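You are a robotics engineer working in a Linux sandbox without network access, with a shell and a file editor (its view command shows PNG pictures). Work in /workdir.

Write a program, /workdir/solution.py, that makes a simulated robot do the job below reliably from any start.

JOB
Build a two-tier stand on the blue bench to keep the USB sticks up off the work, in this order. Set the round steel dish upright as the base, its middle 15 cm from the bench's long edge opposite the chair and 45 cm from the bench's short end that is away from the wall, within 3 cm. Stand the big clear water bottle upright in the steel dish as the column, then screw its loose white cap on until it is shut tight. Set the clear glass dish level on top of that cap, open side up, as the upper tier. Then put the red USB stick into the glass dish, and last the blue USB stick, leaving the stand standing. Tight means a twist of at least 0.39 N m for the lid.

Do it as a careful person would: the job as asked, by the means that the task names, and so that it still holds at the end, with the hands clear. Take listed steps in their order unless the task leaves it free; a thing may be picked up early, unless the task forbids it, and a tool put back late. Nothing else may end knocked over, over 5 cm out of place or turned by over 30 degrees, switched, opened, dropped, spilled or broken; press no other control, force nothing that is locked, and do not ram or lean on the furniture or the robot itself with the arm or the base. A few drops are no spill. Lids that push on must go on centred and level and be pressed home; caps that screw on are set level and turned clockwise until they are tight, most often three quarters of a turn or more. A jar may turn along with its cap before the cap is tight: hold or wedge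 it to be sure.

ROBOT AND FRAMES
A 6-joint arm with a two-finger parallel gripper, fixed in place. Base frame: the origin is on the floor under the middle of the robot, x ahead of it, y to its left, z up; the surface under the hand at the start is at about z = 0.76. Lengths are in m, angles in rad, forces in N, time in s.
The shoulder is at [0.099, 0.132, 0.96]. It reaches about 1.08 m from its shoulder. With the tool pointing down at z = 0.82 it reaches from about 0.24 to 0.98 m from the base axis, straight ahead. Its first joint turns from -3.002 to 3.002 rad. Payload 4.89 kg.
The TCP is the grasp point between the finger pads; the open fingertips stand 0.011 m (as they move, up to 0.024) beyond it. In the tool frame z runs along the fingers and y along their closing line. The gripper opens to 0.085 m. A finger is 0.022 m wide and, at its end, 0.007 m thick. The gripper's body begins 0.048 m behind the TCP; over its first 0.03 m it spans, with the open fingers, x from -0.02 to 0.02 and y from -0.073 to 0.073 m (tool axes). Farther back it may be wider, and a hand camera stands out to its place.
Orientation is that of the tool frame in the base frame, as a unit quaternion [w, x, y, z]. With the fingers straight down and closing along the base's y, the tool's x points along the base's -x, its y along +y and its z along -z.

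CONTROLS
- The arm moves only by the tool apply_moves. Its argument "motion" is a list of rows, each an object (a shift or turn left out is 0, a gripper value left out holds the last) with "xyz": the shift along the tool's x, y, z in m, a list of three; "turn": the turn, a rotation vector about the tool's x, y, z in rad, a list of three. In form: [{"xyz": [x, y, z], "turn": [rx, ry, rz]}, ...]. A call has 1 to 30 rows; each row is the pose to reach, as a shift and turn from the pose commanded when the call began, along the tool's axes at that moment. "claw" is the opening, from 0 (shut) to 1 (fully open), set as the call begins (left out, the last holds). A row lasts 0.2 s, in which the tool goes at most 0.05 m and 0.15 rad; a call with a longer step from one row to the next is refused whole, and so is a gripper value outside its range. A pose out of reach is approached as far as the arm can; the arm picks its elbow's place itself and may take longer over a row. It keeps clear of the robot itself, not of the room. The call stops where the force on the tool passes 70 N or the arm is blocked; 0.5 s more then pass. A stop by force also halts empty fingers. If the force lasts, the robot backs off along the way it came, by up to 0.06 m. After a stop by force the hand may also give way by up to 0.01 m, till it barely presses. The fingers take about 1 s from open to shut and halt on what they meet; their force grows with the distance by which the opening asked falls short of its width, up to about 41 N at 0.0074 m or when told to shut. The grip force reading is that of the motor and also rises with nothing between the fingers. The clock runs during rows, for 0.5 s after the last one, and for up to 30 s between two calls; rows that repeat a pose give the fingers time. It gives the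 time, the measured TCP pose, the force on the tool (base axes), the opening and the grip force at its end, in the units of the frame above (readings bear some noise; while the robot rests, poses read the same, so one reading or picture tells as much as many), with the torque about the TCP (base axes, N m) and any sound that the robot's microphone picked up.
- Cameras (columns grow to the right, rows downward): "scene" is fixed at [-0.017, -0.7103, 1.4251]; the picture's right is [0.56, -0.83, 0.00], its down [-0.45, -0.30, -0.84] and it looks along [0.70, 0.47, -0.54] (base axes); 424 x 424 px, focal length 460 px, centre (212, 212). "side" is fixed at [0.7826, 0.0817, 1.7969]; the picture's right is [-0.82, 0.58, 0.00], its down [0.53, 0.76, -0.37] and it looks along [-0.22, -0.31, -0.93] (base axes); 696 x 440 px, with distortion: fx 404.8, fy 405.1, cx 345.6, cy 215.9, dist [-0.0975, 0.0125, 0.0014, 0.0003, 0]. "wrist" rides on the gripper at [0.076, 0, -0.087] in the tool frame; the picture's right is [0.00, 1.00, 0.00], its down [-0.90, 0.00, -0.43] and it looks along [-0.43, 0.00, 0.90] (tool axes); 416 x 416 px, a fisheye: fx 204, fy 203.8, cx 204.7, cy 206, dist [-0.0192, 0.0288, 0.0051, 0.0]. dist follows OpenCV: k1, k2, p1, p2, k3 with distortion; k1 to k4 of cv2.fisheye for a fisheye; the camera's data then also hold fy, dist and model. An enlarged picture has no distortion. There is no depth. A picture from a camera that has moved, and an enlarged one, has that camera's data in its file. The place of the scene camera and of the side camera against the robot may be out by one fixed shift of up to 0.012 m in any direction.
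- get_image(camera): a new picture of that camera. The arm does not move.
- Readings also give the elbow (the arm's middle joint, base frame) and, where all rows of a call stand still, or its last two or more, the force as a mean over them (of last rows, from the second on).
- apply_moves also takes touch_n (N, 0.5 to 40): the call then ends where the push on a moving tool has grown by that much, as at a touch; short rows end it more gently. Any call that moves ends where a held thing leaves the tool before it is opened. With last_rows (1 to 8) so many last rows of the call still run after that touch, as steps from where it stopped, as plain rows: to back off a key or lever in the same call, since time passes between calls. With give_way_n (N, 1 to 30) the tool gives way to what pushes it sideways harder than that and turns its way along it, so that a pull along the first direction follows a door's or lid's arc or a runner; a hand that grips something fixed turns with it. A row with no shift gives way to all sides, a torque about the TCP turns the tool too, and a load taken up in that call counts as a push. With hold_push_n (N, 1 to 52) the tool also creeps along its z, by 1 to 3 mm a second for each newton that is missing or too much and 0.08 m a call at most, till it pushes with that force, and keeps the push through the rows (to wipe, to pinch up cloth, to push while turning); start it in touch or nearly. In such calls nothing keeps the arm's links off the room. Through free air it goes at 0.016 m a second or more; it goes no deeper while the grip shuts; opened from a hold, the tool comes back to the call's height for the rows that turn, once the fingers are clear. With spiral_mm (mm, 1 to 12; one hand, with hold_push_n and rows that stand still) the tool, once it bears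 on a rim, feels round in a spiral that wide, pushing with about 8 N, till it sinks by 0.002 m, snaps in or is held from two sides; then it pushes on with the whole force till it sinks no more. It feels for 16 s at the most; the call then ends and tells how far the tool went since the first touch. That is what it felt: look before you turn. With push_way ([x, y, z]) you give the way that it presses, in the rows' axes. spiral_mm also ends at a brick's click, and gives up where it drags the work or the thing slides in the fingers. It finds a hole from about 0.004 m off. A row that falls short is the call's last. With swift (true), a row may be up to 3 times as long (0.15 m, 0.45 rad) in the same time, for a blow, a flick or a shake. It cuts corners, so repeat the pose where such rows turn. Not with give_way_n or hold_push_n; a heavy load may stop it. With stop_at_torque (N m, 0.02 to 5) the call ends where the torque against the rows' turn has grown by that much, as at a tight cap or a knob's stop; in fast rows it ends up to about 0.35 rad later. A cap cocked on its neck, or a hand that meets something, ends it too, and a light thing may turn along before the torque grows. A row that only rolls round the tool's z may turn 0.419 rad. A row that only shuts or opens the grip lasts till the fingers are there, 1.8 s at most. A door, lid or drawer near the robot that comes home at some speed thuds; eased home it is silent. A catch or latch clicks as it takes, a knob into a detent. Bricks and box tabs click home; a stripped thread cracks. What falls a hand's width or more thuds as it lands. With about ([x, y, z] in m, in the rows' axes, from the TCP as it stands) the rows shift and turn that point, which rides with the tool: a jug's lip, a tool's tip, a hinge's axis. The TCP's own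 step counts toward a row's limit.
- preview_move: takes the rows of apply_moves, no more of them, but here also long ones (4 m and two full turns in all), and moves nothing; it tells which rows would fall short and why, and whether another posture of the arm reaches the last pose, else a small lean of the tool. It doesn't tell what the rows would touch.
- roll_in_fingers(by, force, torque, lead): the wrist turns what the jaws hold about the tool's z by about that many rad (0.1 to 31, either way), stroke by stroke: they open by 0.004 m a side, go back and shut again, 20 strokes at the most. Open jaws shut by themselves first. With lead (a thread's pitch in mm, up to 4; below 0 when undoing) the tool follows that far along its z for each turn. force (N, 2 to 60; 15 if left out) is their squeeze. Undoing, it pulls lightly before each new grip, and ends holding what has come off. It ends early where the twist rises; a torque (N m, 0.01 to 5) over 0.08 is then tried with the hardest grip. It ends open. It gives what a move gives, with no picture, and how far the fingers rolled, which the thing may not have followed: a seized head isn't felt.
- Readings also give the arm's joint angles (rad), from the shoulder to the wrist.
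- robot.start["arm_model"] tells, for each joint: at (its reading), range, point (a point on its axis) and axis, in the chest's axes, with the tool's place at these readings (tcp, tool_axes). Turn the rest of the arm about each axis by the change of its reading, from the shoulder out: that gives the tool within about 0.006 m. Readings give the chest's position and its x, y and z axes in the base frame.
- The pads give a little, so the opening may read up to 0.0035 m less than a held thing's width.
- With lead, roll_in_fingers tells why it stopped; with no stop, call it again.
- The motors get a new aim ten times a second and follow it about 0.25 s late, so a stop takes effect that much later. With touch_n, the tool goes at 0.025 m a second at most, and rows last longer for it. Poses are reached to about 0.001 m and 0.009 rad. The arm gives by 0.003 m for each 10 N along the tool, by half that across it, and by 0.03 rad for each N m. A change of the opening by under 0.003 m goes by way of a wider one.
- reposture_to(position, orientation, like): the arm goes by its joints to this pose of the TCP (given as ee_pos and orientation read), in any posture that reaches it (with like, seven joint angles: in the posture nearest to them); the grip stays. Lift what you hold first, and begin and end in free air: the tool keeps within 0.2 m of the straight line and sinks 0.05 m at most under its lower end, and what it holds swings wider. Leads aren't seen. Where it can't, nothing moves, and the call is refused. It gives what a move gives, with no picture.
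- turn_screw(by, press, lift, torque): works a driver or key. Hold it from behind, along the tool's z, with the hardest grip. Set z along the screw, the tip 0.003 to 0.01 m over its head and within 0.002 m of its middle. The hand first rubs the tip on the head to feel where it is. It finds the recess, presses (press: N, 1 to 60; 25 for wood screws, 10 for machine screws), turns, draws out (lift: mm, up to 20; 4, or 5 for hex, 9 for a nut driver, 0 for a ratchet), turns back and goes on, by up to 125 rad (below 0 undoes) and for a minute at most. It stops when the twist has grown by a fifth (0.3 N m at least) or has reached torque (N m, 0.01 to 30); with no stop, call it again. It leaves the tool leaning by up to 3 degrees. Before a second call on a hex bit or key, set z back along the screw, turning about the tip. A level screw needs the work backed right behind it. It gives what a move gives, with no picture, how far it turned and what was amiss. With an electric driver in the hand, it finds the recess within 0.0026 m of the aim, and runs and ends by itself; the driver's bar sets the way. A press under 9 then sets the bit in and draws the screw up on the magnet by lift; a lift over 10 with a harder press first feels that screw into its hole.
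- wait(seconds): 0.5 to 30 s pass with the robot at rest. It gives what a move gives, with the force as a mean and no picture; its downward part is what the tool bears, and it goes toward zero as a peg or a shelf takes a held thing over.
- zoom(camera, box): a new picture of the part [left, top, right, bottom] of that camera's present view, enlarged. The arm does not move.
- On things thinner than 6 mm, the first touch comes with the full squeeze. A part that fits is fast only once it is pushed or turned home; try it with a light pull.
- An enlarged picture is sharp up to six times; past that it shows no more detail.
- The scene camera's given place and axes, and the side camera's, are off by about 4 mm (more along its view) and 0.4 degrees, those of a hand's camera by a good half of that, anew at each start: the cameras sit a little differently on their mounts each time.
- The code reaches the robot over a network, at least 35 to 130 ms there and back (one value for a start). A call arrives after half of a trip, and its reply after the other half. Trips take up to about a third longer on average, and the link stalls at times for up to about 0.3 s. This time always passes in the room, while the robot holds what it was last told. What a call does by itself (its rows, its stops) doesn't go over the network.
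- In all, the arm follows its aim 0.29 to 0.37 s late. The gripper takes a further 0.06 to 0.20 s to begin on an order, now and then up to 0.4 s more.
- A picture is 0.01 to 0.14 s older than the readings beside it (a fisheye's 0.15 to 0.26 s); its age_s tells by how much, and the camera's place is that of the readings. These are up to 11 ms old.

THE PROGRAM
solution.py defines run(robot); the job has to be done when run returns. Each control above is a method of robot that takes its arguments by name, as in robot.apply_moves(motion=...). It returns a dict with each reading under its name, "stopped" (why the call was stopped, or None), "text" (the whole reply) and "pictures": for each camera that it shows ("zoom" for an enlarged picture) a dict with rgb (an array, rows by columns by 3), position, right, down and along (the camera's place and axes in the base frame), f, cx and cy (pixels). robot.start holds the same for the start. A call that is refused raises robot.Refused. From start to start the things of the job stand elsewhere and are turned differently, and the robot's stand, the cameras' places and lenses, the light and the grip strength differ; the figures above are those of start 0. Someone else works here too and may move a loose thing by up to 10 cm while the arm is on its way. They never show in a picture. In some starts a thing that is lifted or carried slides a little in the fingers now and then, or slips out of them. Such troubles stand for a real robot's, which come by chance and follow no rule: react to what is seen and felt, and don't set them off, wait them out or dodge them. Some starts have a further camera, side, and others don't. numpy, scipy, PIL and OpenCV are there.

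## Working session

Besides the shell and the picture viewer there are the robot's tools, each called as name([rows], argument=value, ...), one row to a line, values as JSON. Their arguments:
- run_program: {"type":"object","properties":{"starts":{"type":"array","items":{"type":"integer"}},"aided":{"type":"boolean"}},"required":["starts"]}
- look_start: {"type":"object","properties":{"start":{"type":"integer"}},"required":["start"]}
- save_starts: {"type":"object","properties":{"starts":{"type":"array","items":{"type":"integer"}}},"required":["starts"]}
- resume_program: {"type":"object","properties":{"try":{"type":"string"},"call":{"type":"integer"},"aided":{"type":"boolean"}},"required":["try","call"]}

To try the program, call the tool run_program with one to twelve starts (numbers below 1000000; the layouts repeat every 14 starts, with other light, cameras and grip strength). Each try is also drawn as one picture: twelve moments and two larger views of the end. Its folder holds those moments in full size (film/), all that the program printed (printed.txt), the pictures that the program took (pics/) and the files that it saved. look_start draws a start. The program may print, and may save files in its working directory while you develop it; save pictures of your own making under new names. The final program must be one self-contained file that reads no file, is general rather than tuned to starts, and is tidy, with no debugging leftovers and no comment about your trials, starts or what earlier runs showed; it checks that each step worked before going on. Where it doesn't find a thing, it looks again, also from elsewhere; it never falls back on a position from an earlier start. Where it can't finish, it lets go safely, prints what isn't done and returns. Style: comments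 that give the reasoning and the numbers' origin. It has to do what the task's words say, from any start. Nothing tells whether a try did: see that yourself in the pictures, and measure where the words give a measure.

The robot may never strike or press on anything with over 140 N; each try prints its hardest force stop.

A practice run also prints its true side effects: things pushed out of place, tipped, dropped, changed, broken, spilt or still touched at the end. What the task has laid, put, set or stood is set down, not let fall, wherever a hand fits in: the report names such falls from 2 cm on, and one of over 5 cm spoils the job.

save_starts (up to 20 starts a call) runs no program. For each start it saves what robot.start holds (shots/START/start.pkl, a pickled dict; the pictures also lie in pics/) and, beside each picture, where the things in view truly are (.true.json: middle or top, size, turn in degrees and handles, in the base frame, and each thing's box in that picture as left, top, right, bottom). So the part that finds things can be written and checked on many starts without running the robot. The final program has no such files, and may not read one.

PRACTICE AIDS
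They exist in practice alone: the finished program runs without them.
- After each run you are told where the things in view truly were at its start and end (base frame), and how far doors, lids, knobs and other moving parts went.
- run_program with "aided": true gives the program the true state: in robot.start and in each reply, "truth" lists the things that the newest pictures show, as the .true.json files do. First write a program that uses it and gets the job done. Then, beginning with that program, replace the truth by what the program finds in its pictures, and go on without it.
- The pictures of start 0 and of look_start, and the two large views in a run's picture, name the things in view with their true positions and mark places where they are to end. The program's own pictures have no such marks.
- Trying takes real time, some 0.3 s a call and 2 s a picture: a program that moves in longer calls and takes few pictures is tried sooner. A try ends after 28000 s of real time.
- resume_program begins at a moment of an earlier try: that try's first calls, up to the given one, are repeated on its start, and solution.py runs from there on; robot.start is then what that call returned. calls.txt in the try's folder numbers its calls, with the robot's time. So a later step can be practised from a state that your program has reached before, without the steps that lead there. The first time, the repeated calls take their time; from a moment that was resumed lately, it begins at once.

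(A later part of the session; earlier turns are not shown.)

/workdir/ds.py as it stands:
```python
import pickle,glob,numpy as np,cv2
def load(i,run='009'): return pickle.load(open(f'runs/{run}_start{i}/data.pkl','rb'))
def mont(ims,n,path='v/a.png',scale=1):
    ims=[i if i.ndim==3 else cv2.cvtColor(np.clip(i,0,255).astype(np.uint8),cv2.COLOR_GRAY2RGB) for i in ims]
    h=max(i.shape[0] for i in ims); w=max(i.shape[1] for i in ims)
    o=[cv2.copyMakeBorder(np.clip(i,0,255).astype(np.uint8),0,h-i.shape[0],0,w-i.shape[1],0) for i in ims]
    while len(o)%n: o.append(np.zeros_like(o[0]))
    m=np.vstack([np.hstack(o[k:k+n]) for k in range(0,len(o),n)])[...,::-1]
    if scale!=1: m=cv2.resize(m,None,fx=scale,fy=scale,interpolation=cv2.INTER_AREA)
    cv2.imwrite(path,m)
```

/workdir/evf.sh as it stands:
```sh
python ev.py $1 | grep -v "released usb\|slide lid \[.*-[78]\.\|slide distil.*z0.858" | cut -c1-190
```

run_program(starts=[20,21,22,23,24,25,26,27,28,29,30,31], aided=true)

```text
start 20: the program ran to its end; ended at 418 s after 255 calls; force stops 0; side effects: none; picture: runs/022_start20/film.png
truly, at the start (base frame, m): steel parts dish middle [0.697, -0.175, 0.768], turned 111.0 degrees; bare bench strip top [0.74, -0.55, 0.76], turned 90.0 degrees; distilled water bottle middle [0.84, 0.08, 0.854], turned 17.0 degrees; glass dish middle [0.678, -0.388, 0.775], turned -20.0 degrees; lid middle [0.72, 0.22, 0.768], turned 90.0 degrees; usb stick middle [0.764, 0.206, 0.764], turned 78.0 degrees; usb stick middle [0.853, -0.187, 0.764], turned 1.0 degrees
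truly, at the end (base frame, m): steel parts dish middle [0.758, -0.046, 0.768], turned 124.0 degrees; bare bench strip top [0.74, -0.55, 0.76], turned 90.0 degrees; distilled water bottle middle [0.758, -0.046, 0.858], turned -19.0 degrees; glass dish middle [0.759, -0.046, 0.97], turned -35.0 degrees; lid middle [0.758, -0.046, 0.947], turned -69.0 degrees; usb stick middle [0.76, -0.046, 0.964], turned 30.0 degrees; usb stick middle [0.761, -0.047, 0.973], turned -46.0 degrees
truly, parts that move: battery test button slides from 0 (shut) to 2 (open) mm: -0 at the start, -0 to -0 on the way, -0 at the end; soldering station dial turns from 0 (shut) to 240 (open) degrees: 0 at the start, 0 to 0 on the way, 0 at the end; soldering station power switch turns from -12 (shut) to 12 (open) degrees: -12 at the start, -12 to -12 on the way, -12 at the end; straight tweezers leg turns from 0 (shut) to 2 (open) degrees: -0 at the start, -0 to -0 on the way, -0 at the end
[255] The stand is built.

start 21: the program ran to its end; ended at 453 s after 271 calls; force stops 0; side effects: none; picture: runs/022_start21/film.png
truly, at the start (base frame, m): steel parts dish middle [0.642, -0.335, 0.768], turned 1.0 degrees; bare bench strip top [0.74, -0.6, 0.76], turned 90.0 degrees; distilled water bottle middle [0.711, 0.013, 0.854], turned 8.0 degrees; glass dish middle [0.71, -0.458, 0.775], turned -92.0 degrees; lid middle [0.72, 0.17, 0.768], turned 90.0 degrees; usb stick middle [0.636, 0.039, 0.764], turned -72.0 degrees; usb stick middle [0.748, -0.199, 0.764], turned -129.0 degrees
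truly, at the end (base frame, m): steel parts dish middle [0.757, -0.096, 0.768], turned 16.0 degrees; bare bench strip top [0.74, -0.6, 0.76], turned 90.0 degrees; distilled water bottle middle [0.757, -0.097, 0.858], turned 28.0 degrees; glass dish middle [0.759, -0.097, 0.97], turned -122.0 degrees; lid middle [0.757, -0.097, 0.947], turned -89.0 degrees; usb stick middle [0.759, -0.097, 0.964], turned -44.0 degrees; usb stick middle [0.758, -0.097, 0.973], turned -142.0 degrees
truly, parts that move: soldering station dial turns from 0 (shut) to 240 (open) degrees: 0 at the start, 0 to 0 on the way, 0 at the end; battery test button slides from 0 (shut) to 2 (open) mm: -0 at the start, -0 to -0 on the way, -0 at the end; soldering station power switch turns from -12 (shut) to 12 (open) degrees: -12 at the start, -12 to -12 on the way, -12 at the end; straight tweezers leg turns from 0 (shut) to 2 (open) degrees: -0 at the start, -0 to -0 on the way, -0 at the end
[271] The stand is built.

start 22: the program ran to its end; ended at 1181 s after 761 calls; force stops 0; side effects: none; picture: runs/022_start22/film.png
truly, at the start (base frame, m): steel parts dish middle [0.792, -0.121, 0.768], turned -123.0 degrees; bare bench strip top [0.74, -0.6, 0.76], turned 90.0 degrees; distilled water bottle middle [0.824, 0.012, 0.854], turned 72.0 degrees; glass dish middle [0.688, -0.343, 0.775], turned 16.0 degrees; lid middle [0.72, 0.17, 0.768], turned 90.0 degrees; usb stick middle [0.69, 0.24, 0.764], turned 104.0 degrees; usb stick middle [0.849, -0.409, 0.764], turned -61.0 degrees
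truly, at the end (base frame, m): steel parts dish middle [0.758, -0.096, 0.768], turned -124.0 degrees; bare bench strip top [0.74, -0.6, 0.76], turned 90.0 degrees; distilled water bottle middle [0.76, -0.098, 0.858], turned 82.0 degrees; glass dish middle [0.762, -0.1, 0.97], turned 16.0 degrees; lid middle [0.76, -0.098, 0.947], turned -8.0 degrees; usb stick middle [0.73, 0.146, 0.769], turned 119.0 degrees; usb stick middle [0.849, -0.409, 0.764], turned -61.0 degrees
truly, parts that move: soldering station dial turns from 0 (shut) to 240 (open) degrees: 0 at the start, 0 to 0 on the way, 0 at the end; battery test button slides from 0 (shut) to 2 (open) mm: -0 at the start, -0 to -0 on the way, -0 at the end; soldering station power switch turns from -12 (shut) to 12 (open) degrees: -12 at the start, -12 to -12 on the way, -12 at the end
[228] put the red stick in: it slipped out of the fingers
[301] put the red stick in: the red USB stick is nowhere to be seen
[373] put the red stick in: the red USB stick is nowhere to be seen
[450] put the red stick in: the red USB stick is nowhere to be seen
[530] put the red stick in: the red USB stick is nowhere to be seen
[609] put the red stick in: the red USB stick is nowhere to be seen
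[686] put the red stick in: the red USB stick is nowhere to be seen
[759] put the red stick in: the red USB stick is nowhere to be seen
[761] Not done: put the red stick in; put the blue stick in

start 23: the program ran to its end; ended at 208 s after 126 calls; force stops 0; side effects: none; picture: runs/022_start23/film.png
truly, at the start (base frame, m): steel parts dish middle [0.669, -0.365, 0.768], turned 6.0 degrees; bare bench strip top [0.74, -0.6, 0.76], turned 90.0 degrees; distilled water bottle middle [0.738, 0.011, 0.854], turned -123.0 degrees; glass dish middle [0.814, -0.645, 0.775], turned 175.0 degrees; lid middle [0.72, 0.17, 0.768], turned 90.0 degrees; usb stick middle [0.648, -0.1, 0.764], turned -72.0 degrees; usb stick middle [0.688, -0.127, 0.764], turned 92.0 degrees
truly, at the end (base frame, m): steel parts dish middle [0.669, -0.365, 0.768], turned 6.0 degrees; bare bench strip top [0.74, -0.6, 0.76], turned 90.0 degrees; distilled water bottle middle [0.738, 0.011, 0.854], turned -123.0 degrees; glass dish middle [0.814, -0.645, 0.775], turned 175.0 degrees; lid middle [0.72, 0.17, 0.768], turned 90.0 degrees; usb stick middle [0.648, -0.1, 0.764], turned -72.0 degrees; usb stick middle [0.684, -0.095, 0.764], turned 94.0 degrees
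truly, parts that move: soldering station dial turns from 0 (shut) to 240 (open) degrees: 0 at the start, 0 to 0 on the way, 0 at the end; battery test button slides from 0 (shut) to 2 (open) mm: -0 at the start, -0 to -0 on the way, -0 at the end; soldering station power switch turns from -12 (shut) to 12 (open) degrees: -12 at the start, -12 to -12 on the way, -12 at the end; straight tweezers leg turns from 0 (shut) to 2 (open) degrees: -0 at the start, -0 to -0 on the way, -0 at the end
[95] set the steel dish as the base: the fingers missed the blue USB stick
[100] set the steel dish as the base: there is no clear way
[104] set the steel dish as the base: there is no clear way
[108] set the steel dish as the base: there is no clear way
[112] set the steel dish as the base: there is no clear way
[116] set the steel dish as the base: there is no clear way
[120] set the steel dish as the base: there is no clear way
[124] set the steel dish as the base: there is no clear way
[126] Not done: set the steel dish as the base; stand the bottle in it; screw the cap on; tighten the cap; set the glass dish on the cap; put the red stick in; put the blue stick in

start 24: the program ran to its end; ended at 457 s after 261 calls; force stops 0; side effects: none; picture: runs/022_start24/film.png
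truly, at the start (base frame, m): steel parts dish middle [0.607, -0.27, 0.768], turned -117.0 degrees; bare bench strip top [0.69, -0.6, 0.76], turned 90.0 degrees; distilled water bottle middle [0.784, 0.223, 0.854], turned 46.0 degrees; glass dish middle [0.697, -0.54, 0.775], turned 48.0 degrees; lid middle [0.67, 0.17, 0.768], turned 90.0 degrees; usb stick middle [0.715, 0.133, 0.764], turned -91.0 degrees; usb stick middle [0.755, -0.357, 0.764], turned 144.0 degrees
truly, at the end (base frame, m): steel parts dish middle [0.711, -0.096, 0.768], turned -109.0 degrees; bare bench strip top [0.69, -0.6, 0.76], turned 90.0 degrees; distilled water bottle middle [0.713, -0.099, 0.858], turned -21.0 degrees; glass dish middle [0.713, -0.099, 0.97], turned 33.0 degrees; lid middle [0.713, -0.099, 0.947], turned -70.0 degrees; usb stick middle [0.713, -0.1, 0.964], turned -14.0 degrees; usb stick middle [0.713, -0.099, 0.973], turned 91.0 degrees
truly, parts that move: soldering station dial turns from 0 (shut) to 240 (open) degrees: 0 at the start, 0 to 0 on the way, 0 at the end; soldering station power switch turns from -12 (shut) to 12 (open) degrees: -12 at the start, -12 to -12 on the way, -12 at the end; battery test button slides from 0 (shut) to 2 (open) mm: -0 at the start, -0 to -0 on the way, -0 at the end; straight tweezers leg turns from 0 (shut) to 2 (open) degrees: -0 at the start, -0 to -0 on the way, -0 at the end
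[261] The stand is built.

start 25: the program ran to its end; ended at 511 s after 301 calls; force stops 0; side effects: none; picture: runs/022_start25/film.png
truly, at the start (base frame, m): steel parts dish middle [0.751, -0.337, 0.768], turned 85.0 degrees; bare bench strip top [0.74, -0.65, 0.76], turned 90.0 degrees; distilled water bottle middle [0.823, 0.126, 0.854], turned 138.0 degrees; glass dish middle [0.85, -0.534, 0.775], turned 4.0 degrees; lid middle [0.72, 0.12, 0.768], turned 90.0 degrees; usb stick middle [0.66, 0.111, 0.764], turned -66.0 degrees; usb stick middle [0.734, -0.236, 0.764], turned -172.0 degrees
truly, at the end (base frame, m): steel parts dish middle [0.758, -0.145, 0.768], turned 85.0 degrees; bare bench strip top [0.74, -0.65, 0.76], turned 90.0 degrees; distilled water bottle middle [0.757, -0.146, 0.858], turned 101.0 degrees; glass dish middle [0.757, -0.147, 0.97], turned -8.0 degrees; lid middle [0.757, -0.146, 0.947], turned -87.0 degrees; usb stick middle [0.757, -0.147, 0.964], turned -29.0 degrees; usb stick middle [0.756, -0.146, 0.973], turned -129.0 degrees
truly, parts that move: soldering station dial turns from 0 (shut) to 240 (open) degrees: 0 at the start, 0 to 0 on the way, 0 at the end; battery test button slides from 0 (shut) to 2 (open) mm: -0 at the start, -0 to -0 on the way, -0 at the end; soldering station power switch turns from -12 (shut) to 12 (open) degrees: -12 at the start, -12 to -12 on the way, -12 at the end; straight tweezers leg turns from 0 (shut) to 2 (open) degrees: -0 at the start, -0 to -0 on the way, -0 at the end
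[162] screw the cap on: the white cap has slid in the fingers
[301] The stand is built.

start 26: the program ran to its end; ended at 543 s after 347 calls; force stops 0; side effects: none; picture: runs/022_start26/film.png
truly, at the start (base frame, m): steel parts dish middle [0.725, -0.171, 0.768], turned 121.0 degrees; bare bench strip top [0.74, -0.55, 0.76], turned 90.0 degrees; distilled water bottle middle [0.792, 0.152, 0.854], turned -119.0 degrees; glass dish middle [0.8, -0.589, 0.775], turned -34.0 degrees; lid middle [0.72, 0.22, 0.768], turned 90.0 degrees; usb stick middle [0.63, -0.037, 0.764], turned -68.0 degrees; usb stick middle [0.849, -0.189, 0.764], turned 146.0 degrees; lid middle [0.92, -0.285, 0.878], turned 100.0 degrees; alcohol bottle middle [0.92, -0.285, 0.821], turned 100.0 degrees
truly, at the end (base frame, m): steel parts dish middle [0.761, -0.046, 0.768], turned 158.0 degrees; bare bench strip top [0.74, -0.55, 0.76], turned 90.0 degrees; distilled water bottle middle [0.764, -0.047, 0.858], turned -133.0 degrees; glass dish middle [0.765, -0.048, 0.97], turned -45.0 degrees; lid middle [0.764, -0.047, 0.947], turned -77.0 degrees; usb stick middle [0.766, -0.048, 0.964], turned -31.0 degrees; usb stick middle [0.766, -0.048, 0.973], turned -131.0 degrees; lid middle [0.92, -0.285, 0.878], turned 100.0 degrees; alcohol bottle middle [0.92, -0.285, 0.821], turned 100.0 degrees
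truly, parts that move: battery test button slides from 0 (shut) to 2 (open) mm: -0 at the start, -0 to -0 on the way, -0 at the end; soldering station dial turns from 0 (shut) to 240 (open) degrees: 0 at the start, 0 to 0 on the way, 0 at the end; soldering station power switch turns from -12 (shut) to 12 (open) degrees: -12 at the start, -12 to -12 on the way, -12 at the end; straight tweezers leg turns from 0 (shut) to 2 (open) degrees: -0 at the start, -0 to -0 on the way, -0 at the end
[99] set the steel dish as the base: it slipped out of the fingers
[143] stand the bottle in it: it slipped out of the fingers
[251] set the glass dish on the cap: the glass dish has slid in the fingers
[347] The stand is built.

start 27: the program ran to its end; ended at 464 s after 274 calls; force stops 0; side effects: none; picture: runs/022_start27/film.png
truly, at the start (base frame, m): steel parts dish middle [0.833, -0.332, 0.768], turned 97.0 degrees; bare bench strip top [0.74, -0.6, 0.76], turned 90.0 degrees; distilled water bottle middle [0.651, 0.225, 0.854], turned -1.0 degrees; glass dish middle [0.728, -0.557, 0.775], turned 169.0 degrees; lid middle [0.72, 0.17, 0.768], turned 90.0 degrees; usb stick middle [0.633, 0.017, 0.764], turned 68.0 degrees; usb stick middle [0.67, -0.12, 0.764], turned 158.0 degrees
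truly, at the end (base frame, m): steel parts dish middle [0.759, -0.096, 0.768], turned 98.0 degrees; bare bench strip top [0.74, -0.6, 0.76], turned 90.0 degrees; distilled water bottle middle [0.758, -0.095, 0.858], turned 9.0 degrees; glass dish middle [0.758, -0.097, 0.97], turned 153.0 degrees; lid middle [0.758, -0.095, 0.947], turned -173.0 degrees; usb stick middle [0.758, -0.095, 0.964], turned 29.0 degrees; usb stick middle [0.758, -0.096, 0.973], turned 129.0 degrees
truly, parts that move: soldering station dial turns from 0 (shut) to 240 (open) degrees: 0 at the start, 0 to 0 on the way, 0 at the end; battery test button slides from 0 (shut) to 2 (open) mm: -0 at the start, -0 to -0 on the way, -0 at the end; soldering station power switch turns from -12 (shut) to 12 (open) degrees: -12 at the start, -12 to -12 on the way, -12 at the end; straight tweezers leg turns from 0 (shut) to 2 (open) degrees: -0 at the start, -0 to -0 on the way, -0 at the end
[274] The stand is built.

start 28: the program ran to its end; ended at 423 s after 252 calls; force stops 0; side effects: none; picture: runs/022_start28/film.png
truly, at the start (base frame, m): steel parts dish middle [0.713, -0.139, 0.768], turned -83.0 degrees; bare bench strip top [0.69, -0.6, 0.76], turned 90.0 degrees; distilled water bottle middle [0.764, 0.024, 0.854], turned -66.0 degrees; glass dish middle [0.616, -0.594, 0.775], turned -82.0 degrees; lid middle [0.67, 0.17, 0.768], turned 90.0 degrees; usb stick middle [0.682, 0.089, 0.764], turned -91.0 degrees; usb stick middle [0.79, -0.262, 0.764], turned 78.0 degrees
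truly, at the end (base frame, m): steel parts dish middle [0.709, -0.098, 0.768], turned -85.0 degrees; bare bench strip top [0.69, -0.6, 0.76], turned 90.0 degrees; distilled water bottle middle [0.71, -0.1, 0.858], turned -49.0 degrees; glass dish middle [0.71, -0.1, 0.97], turned -97.0 degrees; lid middle [0.71, -0.1, 0.947], turned 179.0 degrees; usb stick middle [0.71, -0.1, 0.964], turned -13.0 degrees; usb stick middle [0.711, -0.1, 0.973], turned 90.0 degrees
truly, parts that move: soldering station dial turns from 0 (shut) to 240 (open) degrees: 0 at the start, 0 to 0 on the way, 0 at the end; soldering station power switch turns from -12 (shut) to 12 (open) degrees: -12 at the start, -12 to -12 on the way, -12 at the end; battery test button slides from 0 (shut) to 2 (open) mm: -0 at the start, -0 to -0 on the way, -0 at the end; straight tweezers leg turns from 0 (shut) to 2 (open) degrees: -0 at the start, -0 to -0 on the way, -0 at the end
[252] The stand is built.

start 29: the program ran to its end; ended at 451 s after 258 calls; force stops 0; side effects: none; picture: runs/022_start29/film.png
truly, at the start (base frame, m): steel parts dish middle [0.736, -0.241, 0.768], turned -86.0 degrees; bare bench strip top [0.74, -0.65, 0.76], turned 90.0 degrees; distilled water bottle middle [0.765, -0.048, 0.854], turned -165.0 degrees; glass dish middle [0.658, -0.651, 0.775], turned 55.0 degrees; lid middle [0.72, 0.12, 0.768], turned 90.0 degrees; usb stick middle [0.653, 0.148, 0.764], turned 92.0 degrees; usb stick middle [0.768, -0.375, 0.764], turned 162.0 degrees
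truly, at the end (base frame, m): steel parts dish middle [0.759, -0.147, 0.768], turned -73.0 degrees; bare bench strip top [0.74, -0.65, 0.76], turned 90.0 degrees; distilled water bottle middle [0.761, -0.149, 0.858], turned -148.0 degrees; glass dish middle [0.761, -0.149, 0.97], turned 40.0 degrees; lid middle [0.761, -0.149, 0.947], turned -76.0 degrees; usb stick middle [0.761, -0.15, 0.964], turned 165.0 degrees; usb stick middle [0.761, -0.149, 0.973], turned 86.0 degrees
truly, parts that move: soldering station dial turns from 0 (shut) to 240 (open) degrees: 0 at the start, 0 to 0 on the way, 0 at the end; battery test button slides from 0 (shut) to 2 (open) mm: -0 at the start, -0 to -0 on the way, -0 at the end; soldering station power switch turns from -12 (shut) to 12 (open) degrees: -12 at the start, -12 to -12 on the way, -12 at the end; straight tweezers leg turns from 0 (shut) to 2 (open) degrees: -0 at the start, -0 to -0 on the way, -0 at the end
[258] The stand is built.

start 30: the program ran to its end; ended at 451 s after 268 calls; force stops 0; side effects: none; picture: runs/022_start30/film.png
truly, at the start (base frame, m): steel parts dish middle [0.754, -0.15, 0.768], turned -166.0 degrees; bare bench strip top [0.74, -0.55, 0.76], turned 90.0 degrees; distilled water bottle middle [0.732, 0.083, 0.854], turned 102.0 degrees; glass dish middle [0.753, -0.595, 0.775], turned -179.0 degrees; lid middle [0.72, 0.22, 0.768], turned 90.0 degrees; usb stick middle [0.631, -0.007, 0.764], turned -42.0 degrees; usb stick middle [0.801, -0.281, 0.764], turned 57.0 degrees
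truly, at the end (base frame, m): steel parts dish middle [0.759, -0.049, 0.768], turned -153.0 degrees; bare bench strip top [0.74, -0.55, 0.76], turned 90.0 degrees; distilled water bottle middle [0.761, -0.052, 0.858], turned 122.0 degrees; glass dish middle [0.763, -0.052, 0.97], turned -149.0 degrees; lid middle [0.761, -0.052, 0.947], turned -104.0 degrees; usb stick middle [0.763, -0.052, 0.964], turned -15.0 degrees; usb stick middle [0.763, -0.052, 0.973], turned 83.0 degrees
truly, parts that move: battery test button slides from 0 (shut) to 2 (open) mm: -0 at the start, -0 to -0 on the way, -0 at the end; soldering station dial turns from 0 (shut) to 240 (open) degrees: 0 at the start, 0 to 0 on the way, 0 at the end; soldering station power switch turns from -12 (shut) to 12 (open) degrees: -12 at the start, -12 to -12 on the way, -12 at the end; straight tweezers leg turns from 0 (shut) to 2 (open) degrees: -0 at the start, -0 to -0 on the way, -0 at the end
[268] The stand is built.

start 31: the program ran to its end; ended at 459 s after 269 calls; force stops 0; side effects: none; picture: runs/022_start31/film.png
truly, at the start (base frame, m): steel parts dish middle [0.881, -0.128, 0.768], turned -165.0 degrees; bare bench strip top [0.79, -0.6, 0.76], turned 90.0 degrees; distilled water bottle middle [0.871, 0.114, 0.854], turned -161.0 degrees; glass dish middle [0.811, -0.583, 0.775], turned 172.0 degrees; lid middle [0.77, 0.17, 0.768], turned 90.0 degrees; usb stick middle [0.719, -0.108, 0.764], turned 70.0 degrees; usb stick middle [0.896, -0.255, 0.764], turned 85.0 degrees
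truly, at the end (base frame, m): steel parts dish middle [0.807, -0.097, 0.768], turned -167.0 degrees; bare bench strip top [0.79, -0.6, 0.76], turned 90.0 degrees; distilled water bottle middle [0.807, -0.099, 0.858], turned 151.0 degrees; glass dish middle [0.807, -0.098, 0.97], turned -173.0 degrees; lid middle [0.807, -0.099, 0.947], turned -81.0 degrees; usb stick middle [0.807, -0.098, 0.964], turned 165.0 degrees; usb stick middle [0.807, -0.098, 0.973], turned 88.0 degrees
truly, parts that move: battery test button slides from 0 (shut) to 2 (open) mm: -0 at the start, -0 to -0 on the way, -0 at the end; soldering station dial turns from 0 (shut) to 240 (open) degrees: 0 at the start, 0 to 0 on the way, 0 at the end; soldering station power switch turns from -12 (shut) to 12 (open) degrees: -12 at the start, -12 to -12 on the way, -12 at the end; straight tweezers leg turns from 0 (shut) to 2 (open) degrees: -0 at the start, -0 to -0 on the way, -0 at the end
[269] The stand is built.
```

```bash
cd /workdir; sh evf.sh 022; grep -v "twist" runs/022_start23/notes.txt | cut -c1-200 | sed -n 9,26p; python lg.py 022_start23 86 101 U | cut -c1-260
```

```text
022_start20
022_start21
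022_start22
   145 slide lid [-0.  -1.1 -3.7] tilt 0->0 z0.983
022_start23
   93 MOVED usb1 [ 0.688 -0.127  0.764]->[ 0.68  -0.072  0.764] tilt 0 yaw 92.0->94.0 hand [ 0.69 -0.13  0.78] d 0.02 since 92 stopped in row 9: the force on the tool chang
022_start24
022_start25
   137 slide distil [-0.1  0.1  2.5] tilt 0->0 z0.891
   158 slide lid [ 0.2 -0.7 -2.9] tilt 1->1 z0.983
   231 slide glass  [ 2.2 -0.8 -0.3] tilt 0->1 z0.997
   240 slide lid [-1.7  1.3 -6. ] tilt 0->0 z0.947
022_start26
   99 slide steel  [-14.4 -41.6   1.9] tilt 1->0 z0.768
   190 slide lid [-0.1 -0.6 -3.1] tilt 0->0 z0.984
   245 slide glass  [2.3 0.4 8.5] tilt 0->2 z0.781
   246 slide glass  [-1.4 -0.8 -4.4] tilt 2->3 z0.989
   254 slide glass  [ 0.5  0.3 -4.1] tilt 3->4 z0.794
   287 slide lid [ 0.7 -0.2 -6.4] tilt 0->0 z0.947
022_start27
022_start28
022_start29
   248 slide usb1 [-0.7  0.6  2.3] tilt 0->1 z1.023
022_start30
022_start31
[84] STEP set the steel dish as the base
[87] measure blue USB stick 0.7585 [0.6868,-0.1266,0.7599] 1.5806
[87] grasp blue USB stick 2.7599 2.
[91] measure blue USB stick 0.8138 [0.6883,-0.1268,0.7599] 1.6029
[94] shut blue USB stick 0.
[95] PRINT set the steel dish as the base: the fingers missed the blue USB stick
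[97] STEP set the steel dish as the base
[100] measure blue USB stick 0.7392 [0.6829,-0.0949,0.7599] 1.6115
[100] grasp blue USB stick 3.0306 2.
[100] PRINT set the steel dish as the base: there is no clear way
[101] STEP set the steel dish as the base
[104] measure blue USB stick 0.7549 [0.683,-0.095,0.7599] 1.6135
[104] grasp blue USB stick 3.0107 2.
[104] PRINT set the steel dish as the base: there is no clear way
[105] STEP set the steel dish as the base
[108] measure blue USB stick 0.7592 [0.6824,-0.0944,0.7599] 1.6162
[108] grasp blue USB stick 3.073 2.
[108] PRINT set the steel dish as the base: there is no clear way
86 apply 1 {} t129.3 p[0.7402,-0.1809,1.0038] F[0.0,-0.6,0.1] M[0.01,0.02,-0.04] w0.0851  |usb [0.648,-0.1,0.764] -72.0 0 |usb [0.688,-0.127,0.764] 92.0 0
87 zoom 0 {'camera': 'wrist','box': [108,19,302,213]} tNone pNone FNone MNone wNone  |usb [0.648,-0.1,0.764] -72.0 0 |usb [0.688,-0.127,0.764] 92.0 0
88 apply 1 {'claw': 0.9176470588235294} t132.5 p[0.7402,-0.1809,1.0038] F[-0.9,0.0,-0.1] M[0.0,0.0,-0.02] w0.0785  |usb [0.648,-0.1,0.764] -72.0 0 |usb [0.688,-0.127,0.764] 92.0 0
89 apply 11 {} t135.4 p[0.6868,-0.1266,0.8524] F[0.2,-0.2,0.0] M[0.01,-0.04,-0.03] w0.0785  |usb [0.648,-0.1,0.764] -72.0 0 |usb [0.688,-0.127,0.764] 92.0 0
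90 apply 1 {} t136.4 p[0.6868,-0.1267,0.8525] F[0.1,-0.8,0.1] M[0.0,0.0,0.0] w0.0785  |usb [0.648,-0.1,0.764] -72.0 0 |usb [0.688,-0.127,0.764] 92.0 0
91 zoom 0 {'camera': 'wrist','box': [146,144,264,262]} tNone pNone FNone MNone wNone  |usb [0.648,-0.1,0.764] -72.0 0 |usb [0.688,-0.127,0.764] 92.0 0
92 apply 1 {} t138.6 p[0.69,-0.1259,0.8255] F[0.7,0.4,0.2] M[-0.01,0.03,0.0] w0.0785  |usb [0.648,-0.1,0.764] -72.0 0 |usb [0.688,-0.127,0.764] 92.0 0
93 apply 9 {'touch_n': 4} t141.3 p[0.6865,-0.1269,0.7824] F[0.3,0.4,0.8] M[0.01,0.03,-0.03] w0.0785 stopped in row 9: the force on the tool changed by |usb [0.648,-0.1,0.764] -72.0 0 |usb [0.68,-0.072,0.764] 94.0 0
94 apply 1 {'claw': 0.0} t143.5 p[0.6877,-0.126,0.7926] F[-1.6,5.6,21.6] M[0.17,0.09,0.0] w0.0  |usb [0.648,-0.1,0.764] -72.0 0 |usb [0.684,-0.099,0.764] 94.0 0
95 apply 1 {'claw': 0.9176470588235294} t146.3 p[0.6877,-0.1261,0.7922] F[-0.2,0.5,0.0] M[0.03,-0.02,-0.03] w0.0782  |usb [0.648,-0.1,0.764] -72.0 0 |usb [0.684,-0.095,0.764] 94.0 0
96 apply 9 {} t148.8 p[0.6877,-0.1278,0.8318] F[0.9,0.2,-0.2] M[0.01,-0.01,-0.03] w0.0782  |usb [0.648,-0.1,0.764] -72.0 0 |usb [0.684,-0.095,0.764] 94.0 0
97 apply 1 {} t149.8 p[0.6873,-0.1252,0.8415] F[0.3,0.8,-0.7] M[0.01,0.0,-0.01] w0.0782  |usb [0.648,-0.1,0.764] -72.0 0 |usb [0.684,-0.095,0.764] 94.0 0
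98 apply 9 {} t152.5 p[0.763,-0.1453,1.0036] F[-0.3,-0.6,0.0] M[0.01,0.0,-0.01] w0.0782  |usb [0.648,-0.1,0.764] -72.0 0 |usb [0.684,-0.095,0.764] 94.0 0
99 apply 1 {} t153.4 p[0.7631,-0.1453,1.0036] F[-0.4,0.4,0.0] M[-0.02,0.03,-0.02] w0.0782  |usb [0.648,-0.1,0.764] -72.0 0 |usb [0.684,-0.095,0.764] 94.0 0
100 zoom 0 {'camera': 'wrist','box': [108,19,302,213]} tNone pNone FNone MNone wNone  |usb [0.648,-0.1,0.764] -72.0 0 |usb [0.684,-0.095,0.764] 94.0 0
101 apply 9 {} t157.9 p[0.7622,-0.1451,1.0536] F[-0.1,0.0,0.2] M[0.0,0.0,0.02] w0.0782  |usb [0.648,-0.1,0.764] -72.0 0 |usb [0.684,-0.095,0.764] 94.0 0
```

```bash
cd /workdir && grep -n "" runs/022_start22/notes.txt | sed -n '/STEP put the red/,+16p' | cut -c1-200 | head -22; python lg.py 022_start22 224 234 U | cut -c1-260; python lg.py 022_start22 pics 233 236 239 242
```

```text
64:[213] STEP put the red stick in
65:[217] measure red USB stick 0.8954 [0.6898,0.2408,0.7605] 1.8148
66:[217] grasp red USB stick 0.1034 0.
67:[222] measure red USB stick 0.9134 [0.69,0.2399,0.7605] 1.8249
68:[225] shut red USB stick 0.0179
69:[226] route [0.6906,0.2381,0.0403] [0.6906,0.2381,0.2803] [0.8405,-0.121,0.2803] [0.8405,-0.121,0.2755] 278.
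70:[228] PRINT put the red stick in: it slipped out of the fingers
71:[233] measure red USB stick 0.4654 [0.7326,0.1489,0.7605] 2.1011
72:[233] measure red USB stick 0.3486 [0.8855,0.0796,0.7605] 4.8431
73:[233] measure red USB stick 0.2461 [0.8904,0.1314,0.7605] 1.3074
74:[236] measure red USB stick 0.5133 [0.734,0.1465,0.7605] 2.1085
75:[236] measure red USB stick 0.2523 [0.7738,0.3582,0.7605] -0.0175
76:[236] measure red USB stick 0.2378 [0.582,0.1753,0.7605] 3.1409
77:[243] measure red USB stick 0.456 [0.8474,-0.4094,0.7605] 5.2602
78:[243] measure red USB stick 0.4283 [0.974,-0.4175,0.7605] 1.5682
79:[243] measure red USB stick 0.3406 [0.9313,-0.3256,0.7605] 2.5059
80:[248] measure red USB stick 0.4295 [0.9457,0.2112,0.7605] -0.0041
94:[305] STEP put the red stick in
95:[308] measure red USB stick 0.4541 [0.7319,0.1479,0.7605] 2.0986
96:[308] measure red USB stick 0.3453 [0.8853,0.0791,0.7605] 4.7407
97:[308] measure red USB stick 0.2484 [0.885,0.1338,0.7605] 1.4082
98:[311] measure red USB stick 0.4995 [0.7332,0.1466,0.7605] 2.0886
224 apply 9 {'touch_n': 4} t369.5 p[0.6916,0.24,0.785] F[-0.3,-0.1,0.0] M[0.01,0.05,0.0] w0.036  |usb [0.69,0.24,0.764] 104.0 0 |usb [0.849,-0.409,0.764] -61.0 0
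225 apply 1 {'claw': 0.0} t371.1 p[0.6915,0.24,0.7851] F[-0.1,-0.1,0.7] M[0.0,0.02,-0.01] w0.0179  |usb [0.691,0.241,0.765] 105.0 0 |usb [0.849,-0.409,0.764] -61.0 0
226 apply 6 {} t373.0 p[0.6906,0.2381,0.8008] F[-0.2,0.0,0.5] M[0.02,0.0,0.02] w0.0179  |usb [0.69,0.239,0.78] 105.0 0 |usb [0.849,-0.409,0.764] -61.0 0
227 apply 14 {} t380.8 p[0.6921,0.24,1.041] F[-0.3,-0.1,-0.5] M[0.01,0.02,-0.03] w0.0179  |usb [0.692,0.24,1.021] 105.0 0 |usb [0.849,-0.409,0.764] -61.0 0
228 apply 21 {} t383.7 p[0.7626,0.0669,1.0403] F[-0.1,-0.1,0.8] M[-0.01,0.0,0.0] w0.0 stopped in row 12: the held thing left the tool; t |usb [0.73,0.146,0.769] 119.0 90 |usb [0.849,-0.409,0.764] -61.0 0
229 apply 1 {'claw': 0.4235294117647058} t385.3 p[0.7616,0.0691,1.0397] F[0.6,1.0,-0.6] M[0.02,-0.02,-0.01] w0.0357  |usb [0.73,0.146,0.769] 119.0 90 |usb [0.849,-0.409,0.764] -61.0 0
230 apply 9 {} t387.8 p[0.7625,0.0689,1.0892] F[0.2,-0.3,-0.4] M[0.01,0.0,0.01] w0.0357  |usb [0.73,0.146,0.769] 119.0 90 |usb [0.849,-0.409,0.764] -61.0 0
231 apply 9 {} t390.5 p[0.8367,0.0477,1.0034] F[0.4,-0.4,1.1] M[-0.02,0.01,0.0] w0.0357  |usb [0.73,0.146,0.769] 119.0 90 |usb [0.849,-0.409,0.764] -61.0 0
232 apply 1 {} t391.4 p[0.8367,0.0478,1.0035] F[-0.4,0.4,0.3] M[-0.02,0.03,-0.01] w0.0357  |usb [0.73,0.146,0.769] 119.0 90 |usb [0.849,-0.409,0.764] -61.0 0
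233 zoom 0 {'camera': 'wrist','box': [107,15,301,209]} tNone pNone FNone MNone wNone  |usb [0.73,0.146,0.769] 119.0 90 |usb [0.849,-0.409,0.764] -61.0 0
234 apply 9 {} t396.6 p[0.7617,0.222,1.0036] F[0.3,0.3,0.3] M[-0.02,0.02,-0.03] w0.0357  |usb [0.73,0.146,0.769] 119.0 90 |usb [0.849,-0.409,0.764] -61.0 0
```

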